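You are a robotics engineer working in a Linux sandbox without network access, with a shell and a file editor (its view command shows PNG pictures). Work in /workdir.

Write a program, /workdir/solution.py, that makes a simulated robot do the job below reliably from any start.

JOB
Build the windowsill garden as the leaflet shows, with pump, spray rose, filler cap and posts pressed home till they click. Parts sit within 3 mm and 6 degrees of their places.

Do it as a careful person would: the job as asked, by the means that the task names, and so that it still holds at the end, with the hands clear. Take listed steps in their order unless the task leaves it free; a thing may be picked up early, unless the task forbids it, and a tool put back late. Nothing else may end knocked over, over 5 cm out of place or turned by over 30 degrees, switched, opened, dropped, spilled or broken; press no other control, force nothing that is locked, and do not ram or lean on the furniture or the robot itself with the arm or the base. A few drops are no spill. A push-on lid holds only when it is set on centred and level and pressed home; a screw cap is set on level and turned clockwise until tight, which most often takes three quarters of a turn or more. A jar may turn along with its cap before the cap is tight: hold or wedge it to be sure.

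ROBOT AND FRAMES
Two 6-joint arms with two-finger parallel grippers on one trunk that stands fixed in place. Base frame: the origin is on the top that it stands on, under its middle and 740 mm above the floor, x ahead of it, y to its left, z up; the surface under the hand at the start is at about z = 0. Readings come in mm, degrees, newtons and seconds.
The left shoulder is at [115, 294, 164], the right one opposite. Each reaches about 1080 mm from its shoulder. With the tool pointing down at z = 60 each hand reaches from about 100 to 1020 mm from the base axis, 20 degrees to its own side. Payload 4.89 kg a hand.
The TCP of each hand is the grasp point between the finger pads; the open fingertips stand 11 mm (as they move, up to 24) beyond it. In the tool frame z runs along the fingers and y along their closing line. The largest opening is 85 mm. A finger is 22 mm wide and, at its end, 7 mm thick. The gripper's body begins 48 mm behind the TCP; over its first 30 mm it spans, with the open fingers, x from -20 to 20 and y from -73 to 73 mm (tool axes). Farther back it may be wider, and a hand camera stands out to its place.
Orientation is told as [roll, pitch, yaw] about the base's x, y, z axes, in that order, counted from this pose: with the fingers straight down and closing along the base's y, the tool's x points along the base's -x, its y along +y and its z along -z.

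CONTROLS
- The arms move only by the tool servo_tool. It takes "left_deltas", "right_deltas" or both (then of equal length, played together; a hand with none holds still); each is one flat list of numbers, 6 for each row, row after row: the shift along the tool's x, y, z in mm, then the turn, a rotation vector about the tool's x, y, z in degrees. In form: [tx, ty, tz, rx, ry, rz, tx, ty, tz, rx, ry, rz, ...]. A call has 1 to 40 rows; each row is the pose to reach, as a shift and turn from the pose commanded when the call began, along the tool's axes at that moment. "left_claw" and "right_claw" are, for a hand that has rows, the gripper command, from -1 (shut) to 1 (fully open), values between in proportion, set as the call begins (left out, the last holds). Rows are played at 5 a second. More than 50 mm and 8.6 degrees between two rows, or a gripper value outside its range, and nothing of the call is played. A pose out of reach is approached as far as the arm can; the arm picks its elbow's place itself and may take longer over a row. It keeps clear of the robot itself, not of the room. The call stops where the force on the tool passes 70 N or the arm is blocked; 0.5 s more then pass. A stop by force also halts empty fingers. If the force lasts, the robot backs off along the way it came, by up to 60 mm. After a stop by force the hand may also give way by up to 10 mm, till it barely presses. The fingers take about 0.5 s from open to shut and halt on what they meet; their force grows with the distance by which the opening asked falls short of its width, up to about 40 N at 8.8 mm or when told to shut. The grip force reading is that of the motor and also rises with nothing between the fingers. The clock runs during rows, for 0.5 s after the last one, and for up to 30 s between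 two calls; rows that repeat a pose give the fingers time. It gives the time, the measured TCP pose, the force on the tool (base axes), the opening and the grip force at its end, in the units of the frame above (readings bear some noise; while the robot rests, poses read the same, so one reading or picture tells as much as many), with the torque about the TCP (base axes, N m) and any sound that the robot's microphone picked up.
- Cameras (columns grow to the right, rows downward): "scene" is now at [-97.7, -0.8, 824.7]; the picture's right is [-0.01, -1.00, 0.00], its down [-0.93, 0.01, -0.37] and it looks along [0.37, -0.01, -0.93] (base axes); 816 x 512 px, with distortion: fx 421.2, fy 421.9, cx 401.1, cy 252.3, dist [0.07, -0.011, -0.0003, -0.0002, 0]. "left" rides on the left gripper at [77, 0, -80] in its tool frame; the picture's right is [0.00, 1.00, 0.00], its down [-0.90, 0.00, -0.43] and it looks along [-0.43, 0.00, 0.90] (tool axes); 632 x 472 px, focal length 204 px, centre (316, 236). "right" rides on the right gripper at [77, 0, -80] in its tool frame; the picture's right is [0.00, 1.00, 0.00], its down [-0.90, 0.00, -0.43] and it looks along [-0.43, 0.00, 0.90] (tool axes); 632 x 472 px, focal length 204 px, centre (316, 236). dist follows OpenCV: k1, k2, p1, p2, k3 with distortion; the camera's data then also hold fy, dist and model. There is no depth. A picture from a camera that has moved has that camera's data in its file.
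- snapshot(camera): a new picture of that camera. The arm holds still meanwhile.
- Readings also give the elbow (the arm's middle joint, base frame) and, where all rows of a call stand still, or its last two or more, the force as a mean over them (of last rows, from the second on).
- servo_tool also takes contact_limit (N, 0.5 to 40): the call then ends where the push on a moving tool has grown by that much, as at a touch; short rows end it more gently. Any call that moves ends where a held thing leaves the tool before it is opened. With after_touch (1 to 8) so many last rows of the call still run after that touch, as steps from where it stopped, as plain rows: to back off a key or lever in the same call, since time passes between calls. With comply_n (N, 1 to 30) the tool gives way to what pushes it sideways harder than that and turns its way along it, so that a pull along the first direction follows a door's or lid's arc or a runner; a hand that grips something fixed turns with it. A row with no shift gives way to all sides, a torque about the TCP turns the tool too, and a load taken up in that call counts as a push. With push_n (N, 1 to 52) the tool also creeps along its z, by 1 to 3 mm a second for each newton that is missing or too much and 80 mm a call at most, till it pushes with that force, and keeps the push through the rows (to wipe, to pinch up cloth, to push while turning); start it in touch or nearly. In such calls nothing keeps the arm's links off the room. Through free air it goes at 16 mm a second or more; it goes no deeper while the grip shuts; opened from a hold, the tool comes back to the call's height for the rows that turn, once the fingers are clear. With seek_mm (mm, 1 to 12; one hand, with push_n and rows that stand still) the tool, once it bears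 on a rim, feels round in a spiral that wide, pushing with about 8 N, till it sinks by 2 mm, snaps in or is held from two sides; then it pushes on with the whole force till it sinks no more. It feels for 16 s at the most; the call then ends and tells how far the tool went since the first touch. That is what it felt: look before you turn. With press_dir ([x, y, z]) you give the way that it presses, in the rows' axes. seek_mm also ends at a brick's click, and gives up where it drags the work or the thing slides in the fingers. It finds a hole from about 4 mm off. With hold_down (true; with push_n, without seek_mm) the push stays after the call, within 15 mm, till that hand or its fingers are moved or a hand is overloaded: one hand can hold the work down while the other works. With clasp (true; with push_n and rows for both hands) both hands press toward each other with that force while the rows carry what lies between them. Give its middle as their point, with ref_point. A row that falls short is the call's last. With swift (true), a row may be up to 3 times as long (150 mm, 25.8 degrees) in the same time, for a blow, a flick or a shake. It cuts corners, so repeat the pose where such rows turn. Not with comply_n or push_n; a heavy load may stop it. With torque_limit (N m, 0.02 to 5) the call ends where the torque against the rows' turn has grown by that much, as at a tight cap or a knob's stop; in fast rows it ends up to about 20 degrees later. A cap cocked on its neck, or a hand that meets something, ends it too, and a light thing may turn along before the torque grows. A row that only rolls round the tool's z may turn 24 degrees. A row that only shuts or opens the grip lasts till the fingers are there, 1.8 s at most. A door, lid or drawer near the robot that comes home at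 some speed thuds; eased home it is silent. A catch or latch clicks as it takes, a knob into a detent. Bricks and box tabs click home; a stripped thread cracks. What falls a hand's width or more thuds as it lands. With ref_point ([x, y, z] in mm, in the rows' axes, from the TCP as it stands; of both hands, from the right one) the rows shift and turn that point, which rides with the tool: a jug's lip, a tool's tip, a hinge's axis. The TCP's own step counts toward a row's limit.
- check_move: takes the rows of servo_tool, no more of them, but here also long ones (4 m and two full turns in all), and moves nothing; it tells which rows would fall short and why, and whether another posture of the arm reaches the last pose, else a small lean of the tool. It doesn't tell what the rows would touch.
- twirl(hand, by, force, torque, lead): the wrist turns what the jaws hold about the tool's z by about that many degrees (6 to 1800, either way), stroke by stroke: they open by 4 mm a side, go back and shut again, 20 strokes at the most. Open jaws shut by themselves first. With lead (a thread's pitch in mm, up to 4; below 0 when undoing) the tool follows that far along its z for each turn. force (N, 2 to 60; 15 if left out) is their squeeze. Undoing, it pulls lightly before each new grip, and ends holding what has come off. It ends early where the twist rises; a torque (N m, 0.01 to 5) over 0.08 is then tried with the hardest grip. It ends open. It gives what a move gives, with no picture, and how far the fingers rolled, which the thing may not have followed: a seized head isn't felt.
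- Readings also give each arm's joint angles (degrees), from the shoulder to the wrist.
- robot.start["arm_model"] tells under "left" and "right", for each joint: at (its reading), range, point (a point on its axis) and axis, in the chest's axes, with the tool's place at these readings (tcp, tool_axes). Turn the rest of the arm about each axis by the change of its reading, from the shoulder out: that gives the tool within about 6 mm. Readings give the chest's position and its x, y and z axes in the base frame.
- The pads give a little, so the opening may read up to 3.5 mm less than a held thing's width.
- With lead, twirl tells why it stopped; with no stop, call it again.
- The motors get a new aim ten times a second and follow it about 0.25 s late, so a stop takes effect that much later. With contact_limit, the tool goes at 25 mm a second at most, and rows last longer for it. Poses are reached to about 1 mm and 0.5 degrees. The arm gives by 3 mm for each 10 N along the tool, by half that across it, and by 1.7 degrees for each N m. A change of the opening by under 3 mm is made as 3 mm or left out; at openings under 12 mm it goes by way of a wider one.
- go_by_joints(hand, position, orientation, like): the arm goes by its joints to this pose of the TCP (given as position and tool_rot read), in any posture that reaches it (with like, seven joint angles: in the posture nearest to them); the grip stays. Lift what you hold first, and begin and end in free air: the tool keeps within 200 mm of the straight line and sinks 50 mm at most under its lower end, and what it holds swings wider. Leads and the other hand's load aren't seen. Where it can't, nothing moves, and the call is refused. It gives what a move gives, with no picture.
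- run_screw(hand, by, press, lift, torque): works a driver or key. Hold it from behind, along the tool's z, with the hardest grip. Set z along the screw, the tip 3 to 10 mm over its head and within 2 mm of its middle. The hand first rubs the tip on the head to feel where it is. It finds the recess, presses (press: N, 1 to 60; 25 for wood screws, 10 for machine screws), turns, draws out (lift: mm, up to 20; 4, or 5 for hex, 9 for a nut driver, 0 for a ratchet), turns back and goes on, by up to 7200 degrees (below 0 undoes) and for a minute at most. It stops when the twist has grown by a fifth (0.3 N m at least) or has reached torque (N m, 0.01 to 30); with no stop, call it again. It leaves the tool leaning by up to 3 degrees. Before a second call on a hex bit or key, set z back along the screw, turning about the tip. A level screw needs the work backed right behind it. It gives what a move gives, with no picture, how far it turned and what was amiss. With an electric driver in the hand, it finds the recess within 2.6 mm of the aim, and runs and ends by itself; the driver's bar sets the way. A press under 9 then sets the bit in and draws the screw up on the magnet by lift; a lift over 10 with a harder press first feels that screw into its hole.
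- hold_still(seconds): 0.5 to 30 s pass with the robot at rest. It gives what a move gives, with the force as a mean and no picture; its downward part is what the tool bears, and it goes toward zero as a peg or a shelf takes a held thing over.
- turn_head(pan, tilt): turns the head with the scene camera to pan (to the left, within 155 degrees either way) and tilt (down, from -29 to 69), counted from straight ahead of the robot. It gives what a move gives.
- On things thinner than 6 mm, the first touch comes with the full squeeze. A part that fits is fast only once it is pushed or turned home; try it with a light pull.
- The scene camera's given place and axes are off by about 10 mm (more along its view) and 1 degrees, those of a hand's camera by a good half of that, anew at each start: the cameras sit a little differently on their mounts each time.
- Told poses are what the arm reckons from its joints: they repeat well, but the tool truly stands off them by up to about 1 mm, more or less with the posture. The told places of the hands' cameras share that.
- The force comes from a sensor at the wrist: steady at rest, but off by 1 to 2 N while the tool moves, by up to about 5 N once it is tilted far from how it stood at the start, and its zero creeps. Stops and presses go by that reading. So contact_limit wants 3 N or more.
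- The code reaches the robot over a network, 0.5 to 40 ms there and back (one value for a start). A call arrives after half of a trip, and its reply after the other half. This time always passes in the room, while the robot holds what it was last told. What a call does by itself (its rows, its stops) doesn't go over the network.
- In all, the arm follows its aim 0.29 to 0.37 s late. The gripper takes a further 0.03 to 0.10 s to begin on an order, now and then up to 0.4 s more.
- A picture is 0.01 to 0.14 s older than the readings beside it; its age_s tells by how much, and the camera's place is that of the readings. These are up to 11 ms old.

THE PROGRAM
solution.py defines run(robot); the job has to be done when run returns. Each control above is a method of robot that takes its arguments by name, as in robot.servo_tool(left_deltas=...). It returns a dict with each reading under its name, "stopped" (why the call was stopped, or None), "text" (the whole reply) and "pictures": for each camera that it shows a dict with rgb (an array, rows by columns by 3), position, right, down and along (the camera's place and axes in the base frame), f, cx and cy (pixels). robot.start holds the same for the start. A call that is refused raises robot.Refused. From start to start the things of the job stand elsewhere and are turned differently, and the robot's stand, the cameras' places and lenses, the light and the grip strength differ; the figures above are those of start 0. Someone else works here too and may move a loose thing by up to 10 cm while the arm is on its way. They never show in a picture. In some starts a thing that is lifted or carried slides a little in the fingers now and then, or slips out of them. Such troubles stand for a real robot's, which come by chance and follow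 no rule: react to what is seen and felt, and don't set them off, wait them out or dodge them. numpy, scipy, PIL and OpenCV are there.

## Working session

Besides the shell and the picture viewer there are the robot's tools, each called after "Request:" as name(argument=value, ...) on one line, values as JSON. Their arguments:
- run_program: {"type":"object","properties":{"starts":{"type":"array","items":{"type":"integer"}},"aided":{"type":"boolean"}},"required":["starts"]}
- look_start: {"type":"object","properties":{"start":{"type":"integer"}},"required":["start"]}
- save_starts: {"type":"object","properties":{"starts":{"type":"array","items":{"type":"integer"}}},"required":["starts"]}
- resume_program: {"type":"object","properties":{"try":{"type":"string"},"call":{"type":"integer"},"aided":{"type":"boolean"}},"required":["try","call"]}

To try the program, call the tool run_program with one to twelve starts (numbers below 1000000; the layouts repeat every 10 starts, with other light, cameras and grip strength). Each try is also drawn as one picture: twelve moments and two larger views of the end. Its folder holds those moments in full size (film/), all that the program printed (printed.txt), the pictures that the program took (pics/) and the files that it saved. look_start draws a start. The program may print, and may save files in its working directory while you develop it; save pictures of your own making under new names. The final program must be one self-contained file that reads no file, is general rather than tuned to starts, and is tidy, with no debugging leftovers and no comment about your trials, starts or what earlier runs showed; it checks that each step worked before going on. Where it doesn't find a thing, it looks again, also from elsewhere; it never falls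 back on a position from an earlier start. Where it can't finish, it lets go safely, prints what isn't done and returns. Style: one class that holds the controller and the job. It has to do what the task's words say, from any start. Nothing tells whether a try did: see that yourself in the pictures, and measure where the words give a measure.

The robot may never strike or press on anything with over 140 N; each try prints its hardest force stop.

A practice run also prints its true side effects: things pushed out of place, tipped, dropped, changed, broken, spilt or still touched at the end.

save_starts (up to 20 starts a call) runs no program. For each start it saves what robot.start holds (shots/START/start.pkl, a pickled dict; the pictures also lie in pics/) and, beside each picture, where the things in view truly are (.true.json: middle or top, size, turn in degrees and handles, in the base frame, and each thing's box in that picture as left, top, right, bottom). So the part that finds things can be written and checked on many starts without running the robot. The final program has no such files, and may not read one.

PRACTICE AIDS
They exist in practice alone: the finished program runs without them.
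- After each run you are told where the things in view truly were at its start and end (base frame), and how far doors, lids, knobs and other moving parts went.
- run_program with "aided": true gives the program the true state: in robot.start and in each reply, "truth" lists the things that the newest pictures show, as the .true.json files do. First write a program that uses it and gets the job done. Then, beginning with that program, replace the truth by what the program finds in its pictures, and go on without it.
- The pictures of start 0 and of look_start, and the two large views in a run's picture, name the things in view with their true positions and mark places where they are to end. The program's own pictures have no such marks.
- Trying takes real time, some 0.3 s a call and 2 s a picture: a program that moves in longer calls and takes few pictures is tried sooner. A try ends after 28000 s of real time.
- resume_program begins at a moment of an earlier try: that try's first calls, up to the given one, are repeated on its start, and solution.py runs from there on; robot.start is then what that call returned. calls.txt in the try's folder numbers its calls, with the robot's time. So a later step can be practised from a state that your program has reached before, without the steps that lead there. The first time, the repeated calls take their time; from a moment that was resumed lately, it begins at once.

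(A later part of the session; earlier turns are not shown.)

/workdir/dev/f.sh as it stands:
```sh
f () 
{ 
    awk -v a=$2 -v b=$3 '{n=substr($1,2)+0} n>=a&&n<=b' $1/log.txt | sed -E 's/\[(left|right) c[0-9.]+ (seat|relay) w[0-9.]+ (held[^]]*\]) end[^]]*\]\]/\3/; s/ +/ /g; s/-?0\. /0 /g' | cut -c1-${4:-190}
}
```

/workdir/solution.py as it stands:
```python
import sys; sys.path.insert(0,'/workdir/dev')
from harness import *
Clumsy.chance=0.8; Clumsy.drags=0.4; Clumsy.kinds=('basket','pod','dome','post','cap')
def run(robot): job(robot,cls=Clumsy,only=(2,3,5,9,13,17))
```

Request:
run_program(starts=[70,71,73,74,76,77], aided=true)

```text
start 70: the program ran to its end; ended at 1384 s after 712 calls; force stops 0; side effects: none; picture: runs/025_start70/film.png
truly, at the start (base frame, mm): planting deck middle [363.0, -183.0, 16.0], turned -127.0 degrees; slotted basket middle [300.0, 443.0, 23.0], turned -37.0 degrees; cress pod middle [511.0, 323.0, 32.0], turned 44.0 degrees; growing dome middle [233.0, 376.0, 22.0], turned 19.0 degrees; slotted basket middle [568.0, 579.0, 23.0], turned 11.0 degrees; cress pod middle [404.0, 333.0, 32.0], turned -10.0 degrees; growing dome middle [79.0, 174.0, 22.0], turned 120.0 degrees; slotted basket middle [589.0, 418.0, 23.0], turned 68.0 degrees; cress pod middle [178.0, 261.0, 32.0], turned 117.0 degrees; growing dome middle [72.0, 59.0, 22.0], turned -138.0 degrees; slotted basket middle [619.0, 327.0, 23.0], turned -3.0 degrees; cress pod middle [508.0, 205.0, 32.0], turned -52.0 degrees; growing dome middle [183.0, -126.0, 22.0], turned 21.0 degrees; dipstick middle [300.0, 268.0, 35.0], turned 13.0 degrees; lamp bar middle [-76.0, -142.0, 8.0], turned -48.0 degrees; small pump middle [484.0, 41.0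, 16.0], turned -137.0 degrees
truly, at the end (base frame, mm): planting deck middle [322.0, 92.0, 77.0], turned -139.0 degrees; slotted basket middle [300.0, 443.0, 23.0], turned -37.0 degrees; cress pod middle [375.0, 179.0, 74.0], turned 138.0 degrees; growing dome middle [233.0, 376.0, 22.0], turned 19.0 degrees; slotted basket middle [374.0, 180.0, 62.0], turned -61.0 degrees; cress pod middle [404.0, 333.0, 32.0], turned -10.0 degrees; growing dome middle [79.0, 174.0, 22.0], turned 120.0 degrees; slotted basket middle [589.0, 418.0, 23.0], turned 68.0 degrees; cress pod middle [178.0, 261.0, 32.0], turned 117.0 degrees; growing dome middle [600.0, 288.0, 22.0], turned 111.0 degrees; slotted basket middle [631.0, 333.0, 23.0], turned 4.0 degrees; cress pod middle [557.0, 217.0, 16.0], turned -131.0 degrees; growing dome middle [374.0, 180.0, 95.0], turned -11.0 degrees; dipstick middle [300.0, 268.0, 35.0], turned 13.0 degrees; lamp bar middle [-76.0, -142.0, 8.0], turned -48.0 degrees; small pump middle [484.0, 41.0, 16.0], turned -137.0 degrees
survey True sim 185s real 439s cpu 107s mem 447MB calls 74 pics 22 []
sim 1384s real 2398s cpu 338s mem 447MB calls 712 pics 150

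start 71: the program ran to its end; ended at 1491 s after 674 calls; force stops 0; side effects: none; picture: runs/025_start71/film.png
truly, at the start (base frame, mm): planting deck middle [471.0, -466.0, 16.0], turned 96.0 degrees; slotted basket middle [772.0, 80.0, 23.0], turned -33.0 degrees; cress pod middle [1015.0, 17.0, 32.0], turned -67.0 degrees; growing dome middle [405.0, 54.0, 22.0], turned 66.0 degrees; slotted basket middle [851.0, -140.0, 23.0], turned 179.0 degrees; cress pod middle [1082.0, -123.0, 32.0], turned 118.0 degrees; growing dome middle [550.0, -2.0, 22.0], turned -162.0 degrees; slotted basket middle [754.0, -70.0, 23.0], turned -52.0 degrees; cress pod middle [865.0, -224.0, 32.0], turned -68.0 degrees; growing dome middle [289.0, -388.0, 22.0], turned -118.0 degrees; slotted basket middle [928.0, -65.0, 23.0], turned 126.0 degrees; cress pod middle [1010.0, -111.0, 32.0], turned 18.0 degrees; growing dome middle [263.0, -72.0, 22.0], turned -9.0 degrees; dipstick middle [154.0, -44.0, 35.0], turned -80.0 degrees; lamp bar middle [133.0, -241.0, 8.0], turned -5.0 degrees; small pump middle [787.0, -225.0, 16.0], turned -38.0 degrees
truly, at the end (base frame, mm): planting deck middle [515.0, -184.0, 77.0], turned -6.0 degrees; slotted basket middle [414.0, -206.0, 62.0], turned 69.0 degrees; cress pod middle [1015.0, 17.0, 32.0], turned -67.0 degrees; growing dome middle [405.0, 54.0, 22.0], turned 66.0 degrees; slotted basket middle [851.0, -140.0, 23.0], turned 179.0 degrees; cress pod middle [1082.0, -123.0, 32.0], turned 118.0 degrees; growing dome middle [415.0, -205.0, 95.0], turned -152.0 degrees; slotted basket middle [757.0, -69.0, 23.0], turned -53.0 degrees; cress pod middle [415.0, -205.0, 74.0], turned -26.0 degrees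; growing dome middle [289.0, -388.0, 22.0], turned -118.0 degrees; slotted basket middle [928.0, -65.0, 23.0], turned 126.0 degrees; cress pod middle [1010.0, -111.0, 32.0], turned 18.0 degrees; growing dome middle [263.0, -72.0, 22.0], turned -9.0 degrees; dipstick middle [154.0, -44.0, 35.0], turned -80.0 degrees; lamp bar middle [133.0, -241.0, 8.0], turned -5.0 degrees; small pump middle [787.0, -225.0, 16.0], turned -38.0 degrees
survey True sim 191s real 486s cpu 127s mem 457MB calls 77 pics 23 []
sim 1491s real 2266s cpu 440s mem 457MB calls 674 pics 145

start 73: the program ran to its end; ended at 1023 s after 483 calls; force stops 0; side effects: none; picture: runs/025_start73/film.png
truly, at the start (base frame, mm): planting deck middle [540.0, -395.0, 16.0], turned 87.0 degrees; slotted basket middle [774.0, 102.0, 23.0], turned 49.0 degrees; cress pod middle [842.0, -139.0, 32.0], turned -28.0 degrees; growing dome middle [341.0, 90.0, 22.0], turned -111.0 degrees; slotted basket middle [1011.0, -19.0, 23.0], turned 178.0 degrees; cress pod middle [911.0, -131.0, 32.0], turned 60.0 degrees; growing dome middle [416.0, 5.0, 22.0], turned -100.0 degrees; slotted basket middle [756.0, -183.0, 23.0], turned -164.0 degrees; cress pod middle [1002.0, -132.0, 32.0], turned 124.0 degrees; growing dome middle [348.0, -334.0, 22.0], turned -149.0 degrees; slotted basket middle [903.0, 162.0, 23.0], turned 108.0 degrees; cress pod middle [760.0, -28.0, 32.0], turned -153.0 degrees; growing dome middle [7.0, -117.0, 22.0], turned 18.0 degrees; dipstick middle [403.0, -254.0, 35.0], turned 91.0 degrees; lamp bar middle [119.0, -171.0, 8.0], turned -96.0 degrees; small pump middle [524.0, 79.0, 16.0], turned 45.0 degrees
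truly, at the end (base frame, mm): planting deck middle [540.0, -140.0, 77.0], turned 179.0 degrees; slotted basket middle [638.0, -109.0, 62.0], turned 151.0 degrees; cress pod middle [842.0, -139.0, 32.0], turned -28.0 degrees; growing dome middle [639.0, -110.0, 95.0], turned -172.0 degrees; slotted basket middle [1011.0, -19.0, 23.0], turned 178.0 degrees; cress pod middle [911.0, -131.0, 32.0], turned 60.0 degrees; growing dome middle [416.0, 5.0, 22.0], turned -100.0 degrees; slotted basket middle [756.0, -183.0, 23.0], turned -164.0 degrees; cress pod middle [1002.0, -132.0, 32.0], turned 124.0 degrees; growing dome middle [348.0, -334.0, 22.0], turned -149.0 degrees; slotted basket middle [903.0, 162.0, 23.0], turned 108.0 degrees; cress pod middle [639.0, -109.0, 74.0], turned -54.0 degrees; growing dome middle [7.0, -117.0, 22.0], turned 18.0 degrees; dipstick middle [403.0, -254.0, 35.0], turned 91.0 degrees; lamp bar middle [119.0, -171.0, 8.0], turned -96.0 degrees; small pump middle [524.0, 79.0, 16.0], turned 45.0 degrees
survey True sim 202s real 437s cpu 108s mem 455MB calls 78 pics 23 []
sim 1023s real 1569s cpu 286s mem 455MB calls 483 pics 108

start 74: the program ran to its end; ended at 962 s after 491 calls; force stops 0; side effects: none; picture: runs/025_start74/film.png
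truly, at the start (base frame, mm): planting deck middle [406.0, -96.0, 16.0], turned -121.0 degrees; slotted basket middle [271.0, 243.0, 23.0], turned 84.0 degrees; cress pod middle [424.0, 397.0, 32.0], turned 178.0 degrees; growing dome middle [211.0, -190.0, 22.0], turned -147.0 degrees; slotted basket middle [445.0, 606.0, 23.0], turned -77.0 degrees; cress pod middle [559.0, 432.0, 32.0], turned 21.0 degrees; growing dome middle [-46.0, -319.0, 22.0], turned 163.0 degrees; slotted basket middle [379.0, 341.0, 23.0], turned 37.0 degrees; cress pod middle [234.0, 328.0, 32.0], turned 95.0 degrees; growing dome middle [160.0, 210.0, 22.0], turned 126.0 degrees; slotted basket middle [660.0, 501.0, 23.0], turned -52.0 degrees; cress pod middle [345.0, 465.0, 32.0], turned -3.0 degrees; growing dome middle [105.0, 111.0, 22.0], turned -61.0 degrees; dipstick middle [16.0, 94.0, 35.0], turned -147.0 degrees; lamp bar middle [93.0, -299.0, 8.0], turned 140.0 degrees; small pump middle [626.0, 356.0, 16.0], turned 96.0 degrees
truly, at the end (base frame, mm): planting deck middle [306.0, 90.0, 77.0], turned 48.0 degrees; slotted basket middle [271.0, 243.0, 23.0], turned 84.0 degrees; cress pod middle [424.0, 397.0, 32.0], turned 178.0 degrees; growing dome middle [211.0, -190.0, 22.0], turned -147.0 degrees; slotted basket middle [265.0, -4.0, 62.0], turned -60.0 degrees; cress pod middle [265.0, -5.0, 74.0], turned -29.0 degrees; growing dome middle [-46.0, -319.0, 22.0], turned 163.0 degrees; slotted basket middle [379.0, 341.0, 23.0], turned 37.0 degrees; cress pod middle [234.0, 328.0, 32.0], turned 95.0 degrees; growing dome middle [160.0, 210.0, 22.0], turned 126.0 degrees; slotted basket middle [660.0, 501.0, 23.0], turned -52.0 degrees; cress pod middle [345.0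, 465.0, 32.0], turned -3.0 degrees; growing dome middle [264.0, -4.0, 95.0], turned -119.0 degrees; dipstick middle [16.0, 94.0, 35.0], turned -147.0 degrees; lamp bar middle [93.0, -299.0, 8.0], turned 140.0 degrees; small pump middle [626.0, 356.0, 16.0], turned 96.0 degrees
survey True sim 242s real 542s cpu 125s mem 467MB calls 84 pics 24 []
sim 962s real 1602s cpu 205s mem 467MB calls 491 pics 104

start 76: the program ran to its end; ended at 1208 s after 533 calls; force stops 0; side effects: none; picture: runs/025_start76/film.png
truly, at the start (base frame, mm): planting deck middle [364.0, -97.0, 16.0], turned -133.0 degrees; slotted basket middle [221.0, 259.0, 23.0], turned 8.0 degrees; cress pod middle [654.0, 361.0, 32.0], turned 14.0 degrees; growing dome middle [156.0, -158.0, 22.0], turned 60.0 degrees; slotted basket middle [292.0, 406.0, 23.0], turned -45.0 degrees; cress pod middle [494.0, 378.0, 32.0], turned 106.0 degrees; growing dome middle [-75.0, -62.0, 22.0], turned -40.0 degrees; slotted basket middle [430.0, 331.0, 23.0], turned 131.0 degrees; cress pod middle [517.0, 463.0, 32.0], turned -74.0 degrees; growing dome middle [-38.0, 94.0, 22.0], turned -19.0 degrees; slotted basket middle [575.0, 294.0, 23.0], turned -140.0 degrees; cress pod middle [479.0, 263.0, 32.0], turned -17.0 degrees; growing dome middle [98.0, -253.0, 22.0], turned 75.0 degrees; dipstick middle [118.0, 177.0, 35.0], turned -47.0 degrees; lamp bar middle [-176.0, -189.0, 8.0], turned -80.0 degrees; small pump middle [202.0, 347.0, 16.0], turned -76.0 degrees
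truly, at the end (base frame, mm): planting deck middle [251.0, 92.0, 77.0], turned 38.0 degrees; slotted basket middle [221.0, 259.0, 23.0], turned 8.0 degrees; cress pod middle [194.0, 4.0, 74.0], turned -38.0 degrees; growing dome middle [195.0, 4.0, 95.0], turned 65.0 degrees; slotted basket middle [292.0, 406.0, 23.0], turned -45.0 degrees; cress pod middle [494.0, 378.0, 32.0], turned 106.0 degrees; growing dome middle [-75.0, -62.0, 22.0], turned -40.0 degrees; slotted basket middle [430.0, 331.0, 23.0], turned 131.0 degrees; cress pod middle [517.0, 463.0, 32.0], turned -74.0 degrees; growing dome middle [-38.0, 94.0, 22.0], turned -19.0 degrees; slotted basket middle [195.0, 5.0, 62.0], turned 66.0 degrees; cress pod middle [479.0, 263.0, 32.0], turned -17.0 degrees; growing dome middle [98.0, -253.0, 22.0], turned 75.0 degrees; dipstick middle [118.0, 177.0, 35.0], turned -47.0 degrees; lamp bar middle [-176.0, -189.0, 8.0], turned -80.0 degrees; small pump middle [202.0, 347.0, 16.0], turned -76.0 degrees
survey True sim 225s real 517s cpu 120s mem 465MB calls 84 pics 24 []
sim 1208s real 1853s cpu 312s mem 465MB calls 533 pics 119

start 77: the program ran to its end; ended at 839 s after 428 calls; force stops 0; side effects: none; picture: runs/025_start77/film.png
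truly, at the start (base frame, mm): planting deck middle [539.0, -365.0, 16.0], turned -63.0 degrees; slotted basket middle [602.0, 155.0, 23.0], turned 82.0 degrees; cress pod middle [903.0, -119.0, 32.0], turned 120.0 degrees; growing dome middle [495.0, 191.0, 22.0], turned 164.0 degrees; slotted basket middle [485.0, 82.0, 23.0], turned 148.0 degrees; cress pod middle [939.0, 56.0, 32.0], turned -76.0 degrees; growing dome middle [356.0, -255.0, 22.0], turned -153.0 degrees; slotted basket middle [992.0, -80.0, 23.0], turned 64.0 degrees; cress pod middle [1005.0, 7.0, 32.0], turned -106.0 degrees; growing dome middle [373.0, 108.0, 22.0], turned -35.0 degrees; slotted basket middle [594.0, 48.0, 23.0], turned -130.0 degrees; cress pod middle [842.0, -40.0, 32.0], turned 30.0 degrees; lamp bar middle [122.0, 29.0, 8.0], turned -89.0 degrees; small pump middle [705.0, 115.0, 16.0], turned 68.0 degrees; spray rose middle [884.0, 279.0, 13.0], turned -148.0 degrees; filler cap middle [819.0, 71.0, 9.0], turned -142.0 degrees
truly, at the end (base frame, mm): planting deck middle [554.0, -96.0, 77.0], turned -176.0 degrees; slotted basket middle [651.0, -56.0, 62.0], turned 71.0 degrees; growing dome middle [495.0, 191.0, 22.0], turned 164.0 degrees; slotted basket middle [485.0, 82.0, 23.0], turned 148.0 degrees; cress pod middle [939.0, 56.0, 32.0], turned -76.0 degrees; growing dome middle [650.0, -57.0, 95.0], turned -120.0 degrees; slotted basket middle [992.0, -80.0, 23.0], turned 64.0 degrees; cress pod middle [1005.0, 7.0, 32.0], turned -106.0 degrees; growing dome middle [373.0, 108.0, 22.0], turned -35.0 degrees; slotted basket middle [594.0, 48.0, 23.0], turned -130.0 degrees; cress pod middle [651.0, -56.0, 74.0], turned 82.0 degrees; growing dome middle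 [207.0, 26.0, 22.0], turned -2.0 degrees; lamp bar middle [122.0, 29.0, 8.0], turned -89.0 degrees; small pump middle [705.0, 115.0, 16.0], turned 68.0 degrees; spray rose middle [884.0, 279.0, 13.0], turned -148.0 degrees; filler cap middle [557.0, -140.0, 83.0], turned -169.0 degrees
survey True sim 257s real 550s cpu 138s mem 495MB calls 88 pics 26 []
sim 839s real 1385s cpu 203s mem 495MB calls 428 pics 93
```

```bash
cd /workdir; cp dev/solution_v22.py solution.py; python3 dev/brief.py 025_start70 025_start71 025_start73 025_start74 025_start76 025_start77 | grep -v '^survey' | sed -E 's/ +/ /g; s/ hunt\([a-z]*\) seek//g; s/\.0,/,/g'
```

```text
== 025_start70
[74 t185] 2 deck: take(L 2.5s) 0.18 ver.9 | 1,-0 z61
[113 t256] 3 cap: take(L 4.3s) <slid [ -0.1 0. -12.6] 0.0> -3.5 press28(0) -0.0 SNAP press52(24)
[155 t319] 5 basket: <let fall at [-503. -212. 153.]> take(L 5.0s)=RAISED lose(basket) recover...~ <found basket [477. 514. 17.] tilt178> -2.2 press0(6) lose(basket) drag... <found basket [500. 517. 15.] tilt180 true[500, 517, 23.0]t180> take(L 37.9r) 1.43 lose(basket)... <found basket [402. 657. 22.] tilt75 true[409, 653, 21.0]t78> take(L 19.9r) 2.57 take(L 5.6s) -0.8 ver.78 | -98,-34 z39
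[291 t635] 9 pod: take(L 4.8s) !thud <let fall at [-229. -37. 168.]> carry_to=RAISED lose(pod) recover... <found pod [500. 359. 15.] tilt86 true[500, 362, 15.0]t87> -0.1 press0(6) lose(pod) drag... <found pod [497. 371. 15.] tilt86 true[497, 373, 15.0]t87> take(L 20.8r) -0.2 take(L 5.9s) -1.0 ver.86 | -97,-34 z42
[393 t815] 13 dome: take(R 3.7s) <let fall at [-100. -33. 152.]> carry_to=RAISED lose(dome) recover........ <found dome [376. 181. 94.] tilt0 true[375, 181, 95.0]t0> -0.3 press0(5) lose(dome) drag........~ <found dome [ 50. -44. 28.] tilt90> take(L 6.6s) 38.2 37.9 38.2 38.1 37.9 37.7 37.6 37.7 37.4 37.4 37.5 37.5 37.3 37.1 37.2 37.0 insert=False <slid [-0.1 0. 4. ] 0.0> -0.4 put_back... seek_garden take(L 6.2s) <slid [ -0.9 -0.2 -13.1] 0.0> 4.58 <slid [-0.7 -0.1 -3.2] 0.0> 2.17 ver.77 | -96,-33 z73
[653 t1294] 17 post: take(L 2.5s) !thud <let fall at [234. 2. 248.]> carry_to=RAISED lose(post) recover.. <found post [100. -73. 80.] tilt0> take(L 2.9s) 11.8 SNAP press28(23)
== 025_start71
[77 t191] 2 deck: take(R 2.5s) 0.58 ver.91 | 0,-1 z61
[116 t275] 3 cap: take(R 4.3s) !thud <let fall at [ 33. 58. 136.]> carry_to=RAISED lose(cap) recover... <found cap [630. -47. 9.] tilt180> take(R 35.9r) -0.1 lose(cap)... <found cap [609. 168. 15.] tilt90> take(L 19.6r) 0.62 take(L 3.7s) 0.98 SNAP press28(26)
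[238 t510] 5 basket: lose(basket) take(L 4.6s)=False... <found basket [817. 25. 30.] tilt0 true[816, 24, 23.0]t0> -3.7 press0(0) lose(basket) drag... <found basket [828. 29. 30.] tilt0 true[828, 29, 23.0]t0> take(L 6.9s) <let fall at [ 65. 30. 171.]> carry_to=RAISED lose(basket) recover...~ <found basket [ 679. -102. 22.] tilt75 true[686, -101, 21.0]t77> take(L 33.7r)=False take(L 36.5r)=False take(L 40.5r) 3.76 lose(basket)...~ <found basket [533. 173. 22.] tilt75 true[527, 169, 21.0]t78> take(L 19.2r) carry_to=RAISED lose(basket) recover...~ <found basket [707. 21. 15.] tilt180 true[706, 21, 23.0]t180> take(L 38.9r) 0.97 lose(basket)...~ <found basket [677. 121. 22.] tilt75 true[669, 121, 21.0]t77> take(L 19.2r) 0.11 take(R 6.3s) 0.57 ver.91 | -98,-34 z39
[466 t1109] 9 pod: take(R 5.1s) <slid [-0.3 0.3 2.1] 0.0> 0.38 ver.91 | -98,-34 z42
[498 t1159] 13 dome: <let fall at [ 16. 182. 124.]> take(R 2.5s)=RAISED lose(dome) recover... <found dome [550. -4. 22.] tilt0 true[551, -5, 22.0]t0> -1.0 press0(5) lose(dome) drag... <found dome [583. -3. 22.] tilt0 true[585, -4, 22.0]t0> -1.0 press0(5) lid=T take(R 3.4s) 0.59 ver.75 | -97,-33 z73
[586 t1315] 17 post: take(R 2.5s) !thud <let fall at [-152. 0. 227.]> carry_to=RAISED lose(post) recover..... <found post [ 338. -164. 77.] tilt0> 6.86 press0(5) lose(post) drag...~ <found post [ 261. -127. 7.] tilt90> take(R 18.3s) 3.09 SNAP press28(19)
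== 025_start73
[78 t202] 2 deck: take(R 2.3s) 0.25 ver.9 | -0,-0 z61
[117 t276] 3 cap: take(R 4.2s) <let fall at [ -0. 45. 128.]> carry_to=RAISED lose(cap) recover... <found cap [ 570. -176. 82.] tilt0> take(R 8.5s) 0.91 SNAP press28(23)
[179 t380] 5 basket: take(R 4.8s) !thud <let fall at [-145. -76. 162.]> carry_to=RAISED lose(basket) recover..... <found basket [671. 169. 15.] tilt180> take(L 36.3r) 0.63 lose(basket)... <found basket [676. 207. 22.] tilt75 true[669, 204, 21.0]t77> take(L 17.8r) 2.20 lose(basket) take(L 4.6s)=False... <found basket [681. 141. 30.] tilt0 true[681, 141, 23.0]t0> take(L 5.6s) 0.21 ver.61 | -98,-32 z39
[324 t743] 9 pod: lose(pod) take(L 4.2s)=False... <found pod [777. -68. 30.] tilt0 true[777, -68, 32.0]t0> -0.7 press0(4) lose(pod) drag... <found pod [798. -50. 30.] tilt0 true[799, -50, 32.0]t0> take(R 4.9s) !thud <let fall at [-179. -62. 176.]> carry_to=RAISED lose(pod) recover... <found pod [769. -62. 30.] tilt0 true[769, -63, 32.0]t0> take(R 5.8s) 0.71 ver.84 | -99,-33 z42
[417 t926] 13 dome: take(R 2.4s) 1.00 ver.8 | -98,-33 z73
[449 t968] 17 post: take(R 1.9s) 3.21 SNAP press28(15)
== 025_start74
[84 t242] 2 deck: take(R 2.5s) 0.24 ver.91 | -0,-1 z61
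[124 t310] 3 cap: take(L 4.7s) !thud <let fall at [101. 25. 128.]> carry_to=RAISED lose(cap) recover... <found cap [415. 318. 15.] tilt90> take(L 42.7r) -0.3 lose(cap)... <found cap [240. 603. 15.] tilt90> take(L 19.6r) 0.34 take(L 4.1s) 0.06 SNAP press28(20)
[243 t545] 5 basket: <let fall at [474. 244. 153.]> take(L 5.0s)=RAISED lose(basket) recover... <found basket [432. 629. 22.] tilt75 true[436, 622, 21.0]t77> take(L 18.6r) -0.9 take(L 4.9s) -0.0 ver.57 | -98,-33 z39
[326 t702] 9 pod: <let fall at [423. 39. 137.]> take(L 4.1s)=RAISED lose(pod) recover... <found pod [559. 432. 30.] tilt0 true[559, 433, 32.0]t0> take(L 4.1s) 0.64 ver.91 | -98,-34 z42
[385 t801] 13 dome: take(L 3.7s) 0.56 ver.6 | -99,-32 z73
[417 t844] 17 post: <let fall at [-273. -17. 242.]> take(R 2.8s)=RAISED lose(post) recover.. <found post [ 138. -123. 80.] tilt0> take(R 2.4s) -1.8 press28(25) 4.14 SNAP press52(26)
== 025_start76
[84 t225] 2 deck: take(L 2.6s) 0.72 ver.89 | 0,0 z61
[123 t313] 3 cap: <let fall at [394. 239. 97.]> take(L 4.4s)=RAISED lose(cap) recover... <found cap [427. 508. 9.] tilt180> take(L 4.4s) 0.38 SNAP press28(25)
[184 t414] 5 basket: lose(basket) take(L 4.9s)=False... <found basket [586. 363. 30.] tilt0 true[586, 363, 23.0]t0> <let fall at [431. 6. 153.]> take(L 5.3s)=RAISED lose(basket) recover... <found basket [593. 335. 22.] tilt75 true[592, 342, 21.0]t77> take(L 20.8r) 0.33 take(L 6.1s) -0.1 ver.79 | -97,-33 z39
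[287 t650] 9 pod: take(L 4.8s) -0.1 ver.88 | -99,-33 z42
[319 t698] 13 dome: <let fall at [-228. -137. 137.]> take(R 4.2s)=RAISED lose(dome) recover... <found dome [ 150. -158. 22.] tilt0 true[150, -158, 22.0]t0> -0.3 press0(6) lid=T take(R 3.8s) -1.0 ver.63 | -98,-34 z73
[388 t815] 17 post: lose(post) take(R 3.1s)=False.. <found post [ 10. -127. 81.] tilt0> take(R 3.5s) <let fall at [-153. 1. 254.]> carry_to=RAISED lose(post) recover.................. take(R 8.1s) 23.1 2.17 SNAP press28(25)
== 025_start77
[88 t257] 2 deck: take(R 2.9s) 0.54 ver.9 | 0,1 z61
[128 t321] 3 cap: take(L 4.2s) 0.08 SNAP press28(19) | 0,45 z74
[163 t374] 5 basket: take(L 4.8s) -0.5 ver.58 | -99,-34 z39
[195 t418] 9 pod: take(R 4.7s) !thud <let fall at [-189. -43. 177.]> carry_to=RAISED lose(pod) recover... <found pod [769. -31. 15.] tilt86 true[767, -30, 15.0]t87> -0.0 press0(5) lose(pod) drag... <found pod [797. -25. 15.] tilt86 true[796, -24, 15.0]t87> take(R 20.4r) -0.0 take(L 6.9s) 0.97 ver.87 | -99,-34 z42
[300 t634] 13 dome: <let fall at [206. 147. 137.]> take(L 2.3s)=RAISED lose(dome) recover... <found dome [ 353. -258. 22.] tilt0 true[353, -258, 22.0]t0> -0.7 press0(5) lid=T take(L 2.3s) 0.85 ver.76 | -98,-33 z73
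[368 t745] 17 post: <let fall at [348. -23. 230.]> take(L 1.8s)=RAISED lose(post) recover.. <found post [ 251. -115. 81.] tilt0 true[251, -115, 88.0]t0> take(L 1.9s) 2.85 SNAP press28(25) | -152,0 z22
```

```bash
cd /workdir/runs; . ../dev/f.sh; f 025_start70 425 660 150 | grep -vE 'fit |check_grip|register|lower l|play l 3[0-9] ' | awk 'NR<75' | cut -c1-150
```

```text
[426 t886] look_at [ 10.3 591.2 27.5] 205.14 -> v92
[426 t886] find_small arr(46064, 3) (dome) True -> ([-33.4 550.5 27.5])
[429 t895] look_at [-33.4 550.5 27.5] 205.14 -> v93
[429 t895] find_small arr(46064, 3) (dome) True -> ([414.8 136.7 100.9])
[431 t911] play l 49 None {} err [ 0.7 -1.91 -0.92] F [-0.27 0.02 -0.4 ] gap 40.8 0.1 
[434 t917] look_at [414.8 136.7 100.9] 205.14 -> v94
[434 t917] find_small arr(46064, 3) (dome) True -> ([420.8 130.7 100.9])
[437 t929] look_at [420.8 130.7 100.9] 205.14 -> v95
[437 t929] in_seats (v89 v90 v91 v92 v93 v94) dome -> ((0.82 dome [ 375.52 180.69 72.66 0 0 -139.44]))
[437 t929] find_small arr(46064, 3) (dome) True -> ([375.5 180.7 94.2])
[441 t946] look_at [375.5 180.7 114.2] 205.14 -> v96
[441 t946] in_seats (v89 v90 v91 v92 v93 v94) dome -> ((0.84 dome [ 375.67 180.7 72.85 0 0 -139.44]))
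[441 t946] NOTE found dome [376. 181. 94.] tilt0 true[375.0, 181.0, 95.0]t0
[441 t946] find_small arr(46064, 3) (dome) True -> ()
[441 t946] hunt (dome) True -> None
[441 t946] seek dome -> None
[443 t960] play l 3 0 {} err [ 0.8 -1.91 -0.92] F [-0.2 0.12 -0.28] gap 0.0 31.0 
[444 t963] play l 13 None {} err [ 0.13 -0.6 -2.09] F [0.13 0.12 0.6 ] gap 0.0 30.4 
[446 t964] confirm <dome [376.2 181.7 72.9]> (v97) -> True
[448 t971] play l 28 None {'contact_limit': 4} err [ 0.33 -0.41 3.71] F [-0.13 -0.45 0.6 ] gap 0.0 39.8 : the force on the tool changed by as much as 
[449 t972] play l 3 None {} err [ 0.08 -0.07 2.28] F [-1.43 0.25 5.2 ] gap 0.0 38.9 
[449 t972] press left 0 135.09 -> None
[450 t974] play l 4 None {} err [0.25 0.16 1.78] F [ 0.67 -0.25 5.3 ] gap 0.0 31.0 
[452 t976] push_on left <dome [376.2 181.7 72.9]> 0 [-26.4 30.1 0 ] -> -0.39
[452 t976] lose <dome [376.2 181.7 72.9]> -> None
[452 t976] drag <dome [376.2 181.7 72.9]> -> None
[452 t976] find_small arr(46064, 3) (dome) True -> ()
[455 t979] look_at [376.2 181.7 114.4] 205.14 -> v98
[455 t979] find_small arr(46064, 3) (dome) True -> ([466.8 49.3 27.5])
[458 t986] look_at [466.8 49.3 27.5] 205.14 -> v99
[458 t986] find_small arr(46064, 3) (dome) True -> ([446.2 232.3 21.5])
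[461 t993] look_at [446.2 232.3 21.5] 205.14 -> v100
[461 t993] find_small arr(46064, 3) (dome) True -> ([ 76.6 -28.8 27.5])
[462 t1002] play l 28 None {} err [ 1.39 -0.68 0.66] F [1.01 0.27 0.07] gap 0.0 30.5 
[464 t1004] look_at [ 76.6 -28.8 102.5] 205.14 -> v101
[464 t1004] find_small arr(46064, 3) (dome) True -> ([ 64. -78.2 53.5])
[467 t1014] look_at [ 64. -78.2 53.5] 205.14 -> v102
[467 t1014] find_small arr(46064, 3) (dome) True -> ([ 45.3 -64.4 21.5])
[470 t1027] look_at [ 45.3 -64.4 21.5] 205.14 -> v103
[470 t1027] find_small arr(46064, 3) (dome) True -> ([ 50.5 -44.2 27.5])
[473 t1041] look_at [ 50.5 -44.2 107.5] 205.14 -> v104
[473 t1041] find_small arr(46064, 3) (dome) True -> ([ 50.5 -44.2 27.5])
[476 t1051] look_at [ 50.5 -44.2 107.5] 205.14 -> v105
[476 t1051] in_seats (v98 v99 v100 v101 v102 v103) dome -> ()
[476 t1051] leaning (v98 v99 v100 v101 v102 v103) dome [ 50.5 -44.2 107.5] -> ((0.23 dome [ 55.39 -51.73 13.76 -41. 9.04 174.22]) (0.22 dome [ 36.23 -
[476 t1051] NOTE found dome [ 50 -44. 28.] tilt90
[476 t1051] find_small arr(46064, 3) (dome) True -> ()
[476 t1051] hunt (dome) True -> None
[476 t1051] seek dome -> None
[478 t1069] play l 3 69.0 {} err [-0.38 0.22 0.18] F [ 0.46 -0.59 0.13] gap 69.7 0.0 
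[480 t1070] confirm <dome [ 79.4 173.8 0 ]> (v106) -> True
[480 t1070] confirm <dome [72.3 58.6 0 ]> (v106) -> True
[482 t1075] play l 19 None {'contact_limit': 4} err [ 0.08 -0.31 0.38] F [-0.09 0.11 0.5 ] gap 69.7 0.1 
[484 t1076] confirm <dome [72.4 59.3 0 ]> (v106 v107) -> True
[486 t1079] play l 3 51.5 {} err [ 0.23 0.13 -0.92] F [-0.24 0.03 0.16] gap 54.7 18.9 
[488 t1080] note_grip <dome [72.1 58.5 -0.9]> held[ 0.9 -0.1 -42.1 0 0 0 ] v108 -> None
[490 t1083] take <dome [72.1 58.5 -0.9]> held[ 0.9 -0.1 -42.1 0 0 0 ] -> True
[491 t1088] play l 22 None {} err [-0.12 1.34 6.65] F [-3.07 3.72 15.11] gap 54.7 18.8 
[491 t1088] carry_to <dome [72.1 58.5 -0.9]> held[ 0.9 -0.1 -42.1 0 0 0 ] -> True
[493 t1089] find_seat v109 <basket [374.9 181.6 39.9]> [-98. -33. 73. 0 0 -15.] -> [ 375.31 180.73 73.93 0 0 -154.34]
[494 t1090] play l 2 None {'contact_limit': 5} err [1.11 0.29 1.94] F [ 2.91 -3.4 -15.35] gap 54.7 18.5 the force on the tool changed by as much as w 
[496 t1091] find_seat v110 <basket [374.9 181.6 39.9]> [-98. -33. 73. 0 0 -15.] -> [ 374.08 182.03 73.93 0 0 -154.34]
[497 t1093] play l 6 None {'contact_limit': 5} err [ 1.73 -0.36 19.44] F [-0.02 -0.31 0.92] gap 54.7 19.4 the force on the tool changed by as much as 
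[501 t1096] play l 22 None {'contact_limit': 4} err [ 0.13 -0.36 42.24] F [ 0.03 0.1 -0.36] gap 54.7 19.0 the force on the tool changed by as much as 
[502 t1097] play l 3 None {} err [ 0.2 -0.09 2.09] F [-0.17 -0.3 4.54] gap 54.7 19.4 
[507 t1102] play l 24 None {'contact_limit': 4} err [ 0.52 0.22 42.04] F [-0.11 0.39 0.81] gap 54.7 19.4 the force on the tool changed by as much as w
[508 t1103] play l 3 None {} err [-0.52 0.16 2.34] F [-1.01 0.49 6.31] gap 54.7 18.9 
[513 t1108] play l 24 None {'contact_limit': 4} err [ 0.04 -0.04 42.24] F [-0.43 0.48 0.33] gap 54.7 18.7 the force on the tool changed by as much as 
[514 t1110] play l 3 None {} err [ 0.04 -0.03 2.3 ] F [-1.23 0.48 5.93] gap 54.7 19.4 
[519 t1115] play l 24 None {'contact_limit': 4} err [-0.09 -0.23 42.54] F [-0.31 -0.17 1.3 ] gap 54.7 18.5 the force on the tool changed by as much as
[520 t1116] play l 3 None {} err [ 0.55 -0.33 2.19] F [-0.21 0.33 5.9 ] gap 54.7 18.0 
[525 t1121] play l 24 None {'contact_limit': 4} err [ 1.33 -0.21 42.34] F [ 0.06 -0.06 0.55] gap 54.7 18.8 the force on the tool changed by as much as
[526 t1122] play l 3 None {} err [-0.39 0.09 1.97] F [-2.04 0.14 5.65] gap 54.7 18.8 
[531 t1127] play l 24 None {'contact_limit': 4} err [ 0.62 -0.21 41.74] F [0.23 0.32 0.96] gap 54.7 18.3 the force on the tool changed by as much as w
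```

View /workdir/runs/025_start76/film.png

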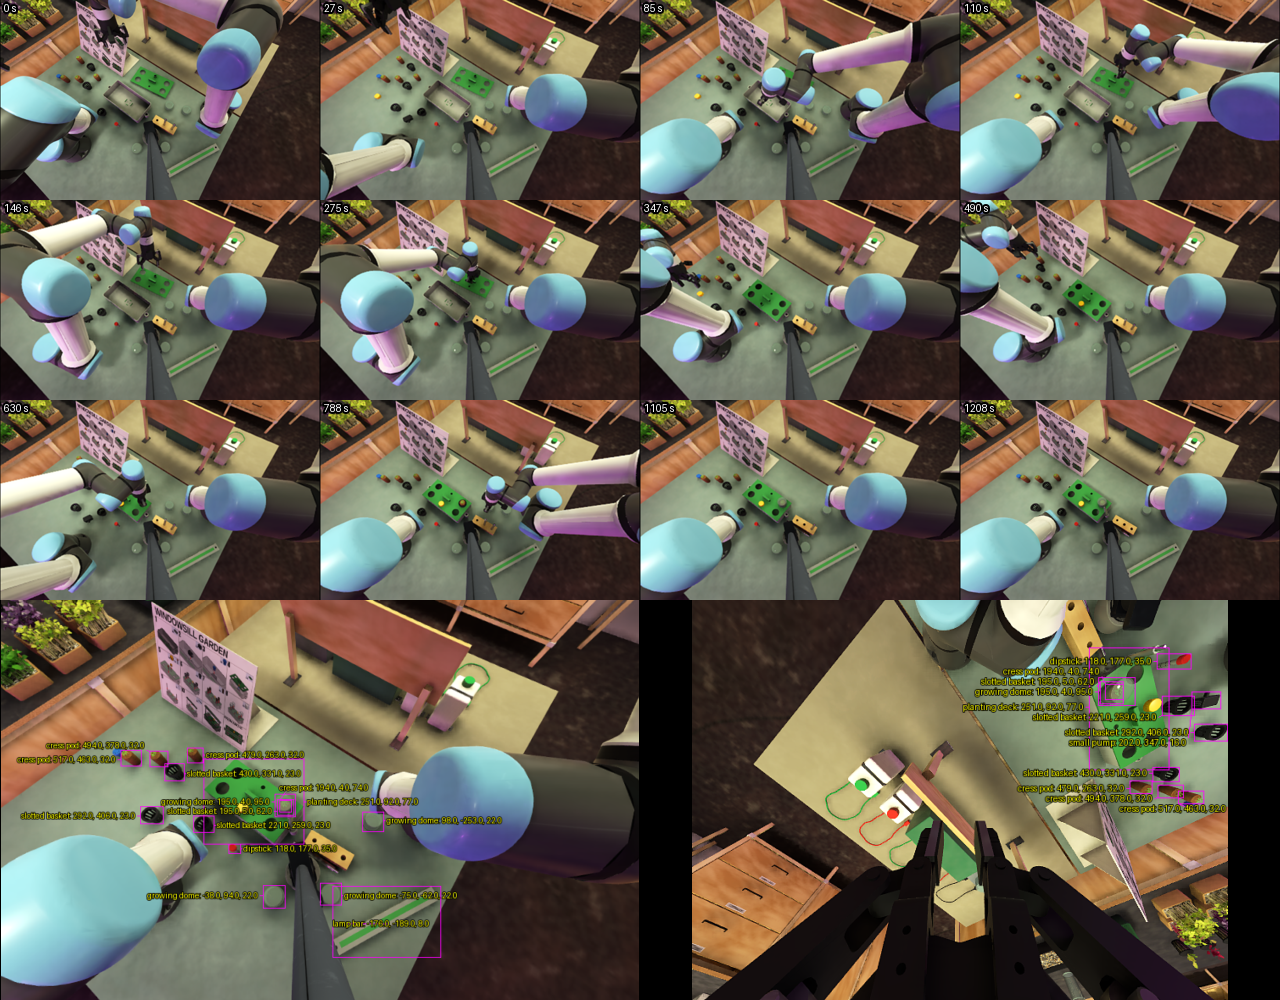

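```bash
cd /workdir/runs; . ../dev/f.sh; f 025_start76 415 500 150 | grep -E 'look_at|NOTE|leaning' | cut -c1-110; cat ../dev/t53.py
```

```text
[423 t874] NOTE let fall at [-153. 1. 254.]
[428 t880] look_at [130 -1.8 74. ] 300 -> v94
[431 t887] look_at [130 -1.8 74. ] 300 -> v95
[435 t900] look_at [ 305.2 -467.2 6.8] 313.00 -> v96
[439 t914] look_at [-251.2 -291.6 6.8] 313.00 -> v97
[442 t921] look_at [ 38.3 -535.3 122. ] 313.00 -> v98
[446 t945] look_at [ 38.3 -535.3 122. ] 313.00 -> v99
[449 t953] look_at [ 56.5 -493.1 124. ] 313.00 -> v100
[452 t964] look_at [ 5.8 -351.9 181. ] 313.00 -> v101
[455 t976] look_at [ -38.1 -156.6 55. ] 313.00 -> v102
[459 t994] look_at [ 32.7 28.1 113. ] 313.00 -> v103
[462 t1004] look_at [ 44.7 31.2 157. ] 313.00 -> v104
[465 t1018] look_at [103.8 186.1 75. ] 313.00 -> v105
[469 t1036] look_at [ -1.8 -386.3 163. ] 313.00 -> v106
[474 t1057] look_at [ 10.6 389.2 90 ] 313.00 -> v107
[480 t1086] look_at [ -9.1 -463.5 6.8] 313.00 -> v108
[485 t1110] look_at [496.3 140.1 184. ] 313.00 -> v109
[488 t1123] look_at [880.5 77.7 95. ] 313.00 -> v110
[491 t1137] look_at [838.7 110.5 10 ] 313.00 -> v111
from meas import *
# usage: scale cols run:call[,call..] ...  -> upper 2/3 of pictures
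sc=float(sys.argv[1]); cols=int(sys.argv[2]); ims=[]
for a in sys.argv[3:]:
    run,cs=a.split(':'); g,V=loadrun(run,only=lambda v:False); want=[min(V,key=lambda v:abs(v.call-int(c))).index for c in cs.split(',')]
    g,V=loadrun(run,only=lambda v:v.index in want)
    for k in want:
        v=V[k]; im=((v.rgb[:340,:,::-1]/255.)**0.8*255).astype(np.uint8)[::-1,::-1]; im=cv2.resize(im,None,fx=sc,fy=sc,interpolation=cv2.INTER_AREA)
        cv2.putText(im,f'{run[-2:]}:{v.call} v{k}',(5,20),0,0.55,(0,255,255),2); ims.append(im)
sheet(ims,cols)
```

```bash
cd /workdir/dev; export OMP_NUM_THREADS=1; python3 t53.py 1 2 025_start76:428,431,459,465
```

```text
(no output)
```

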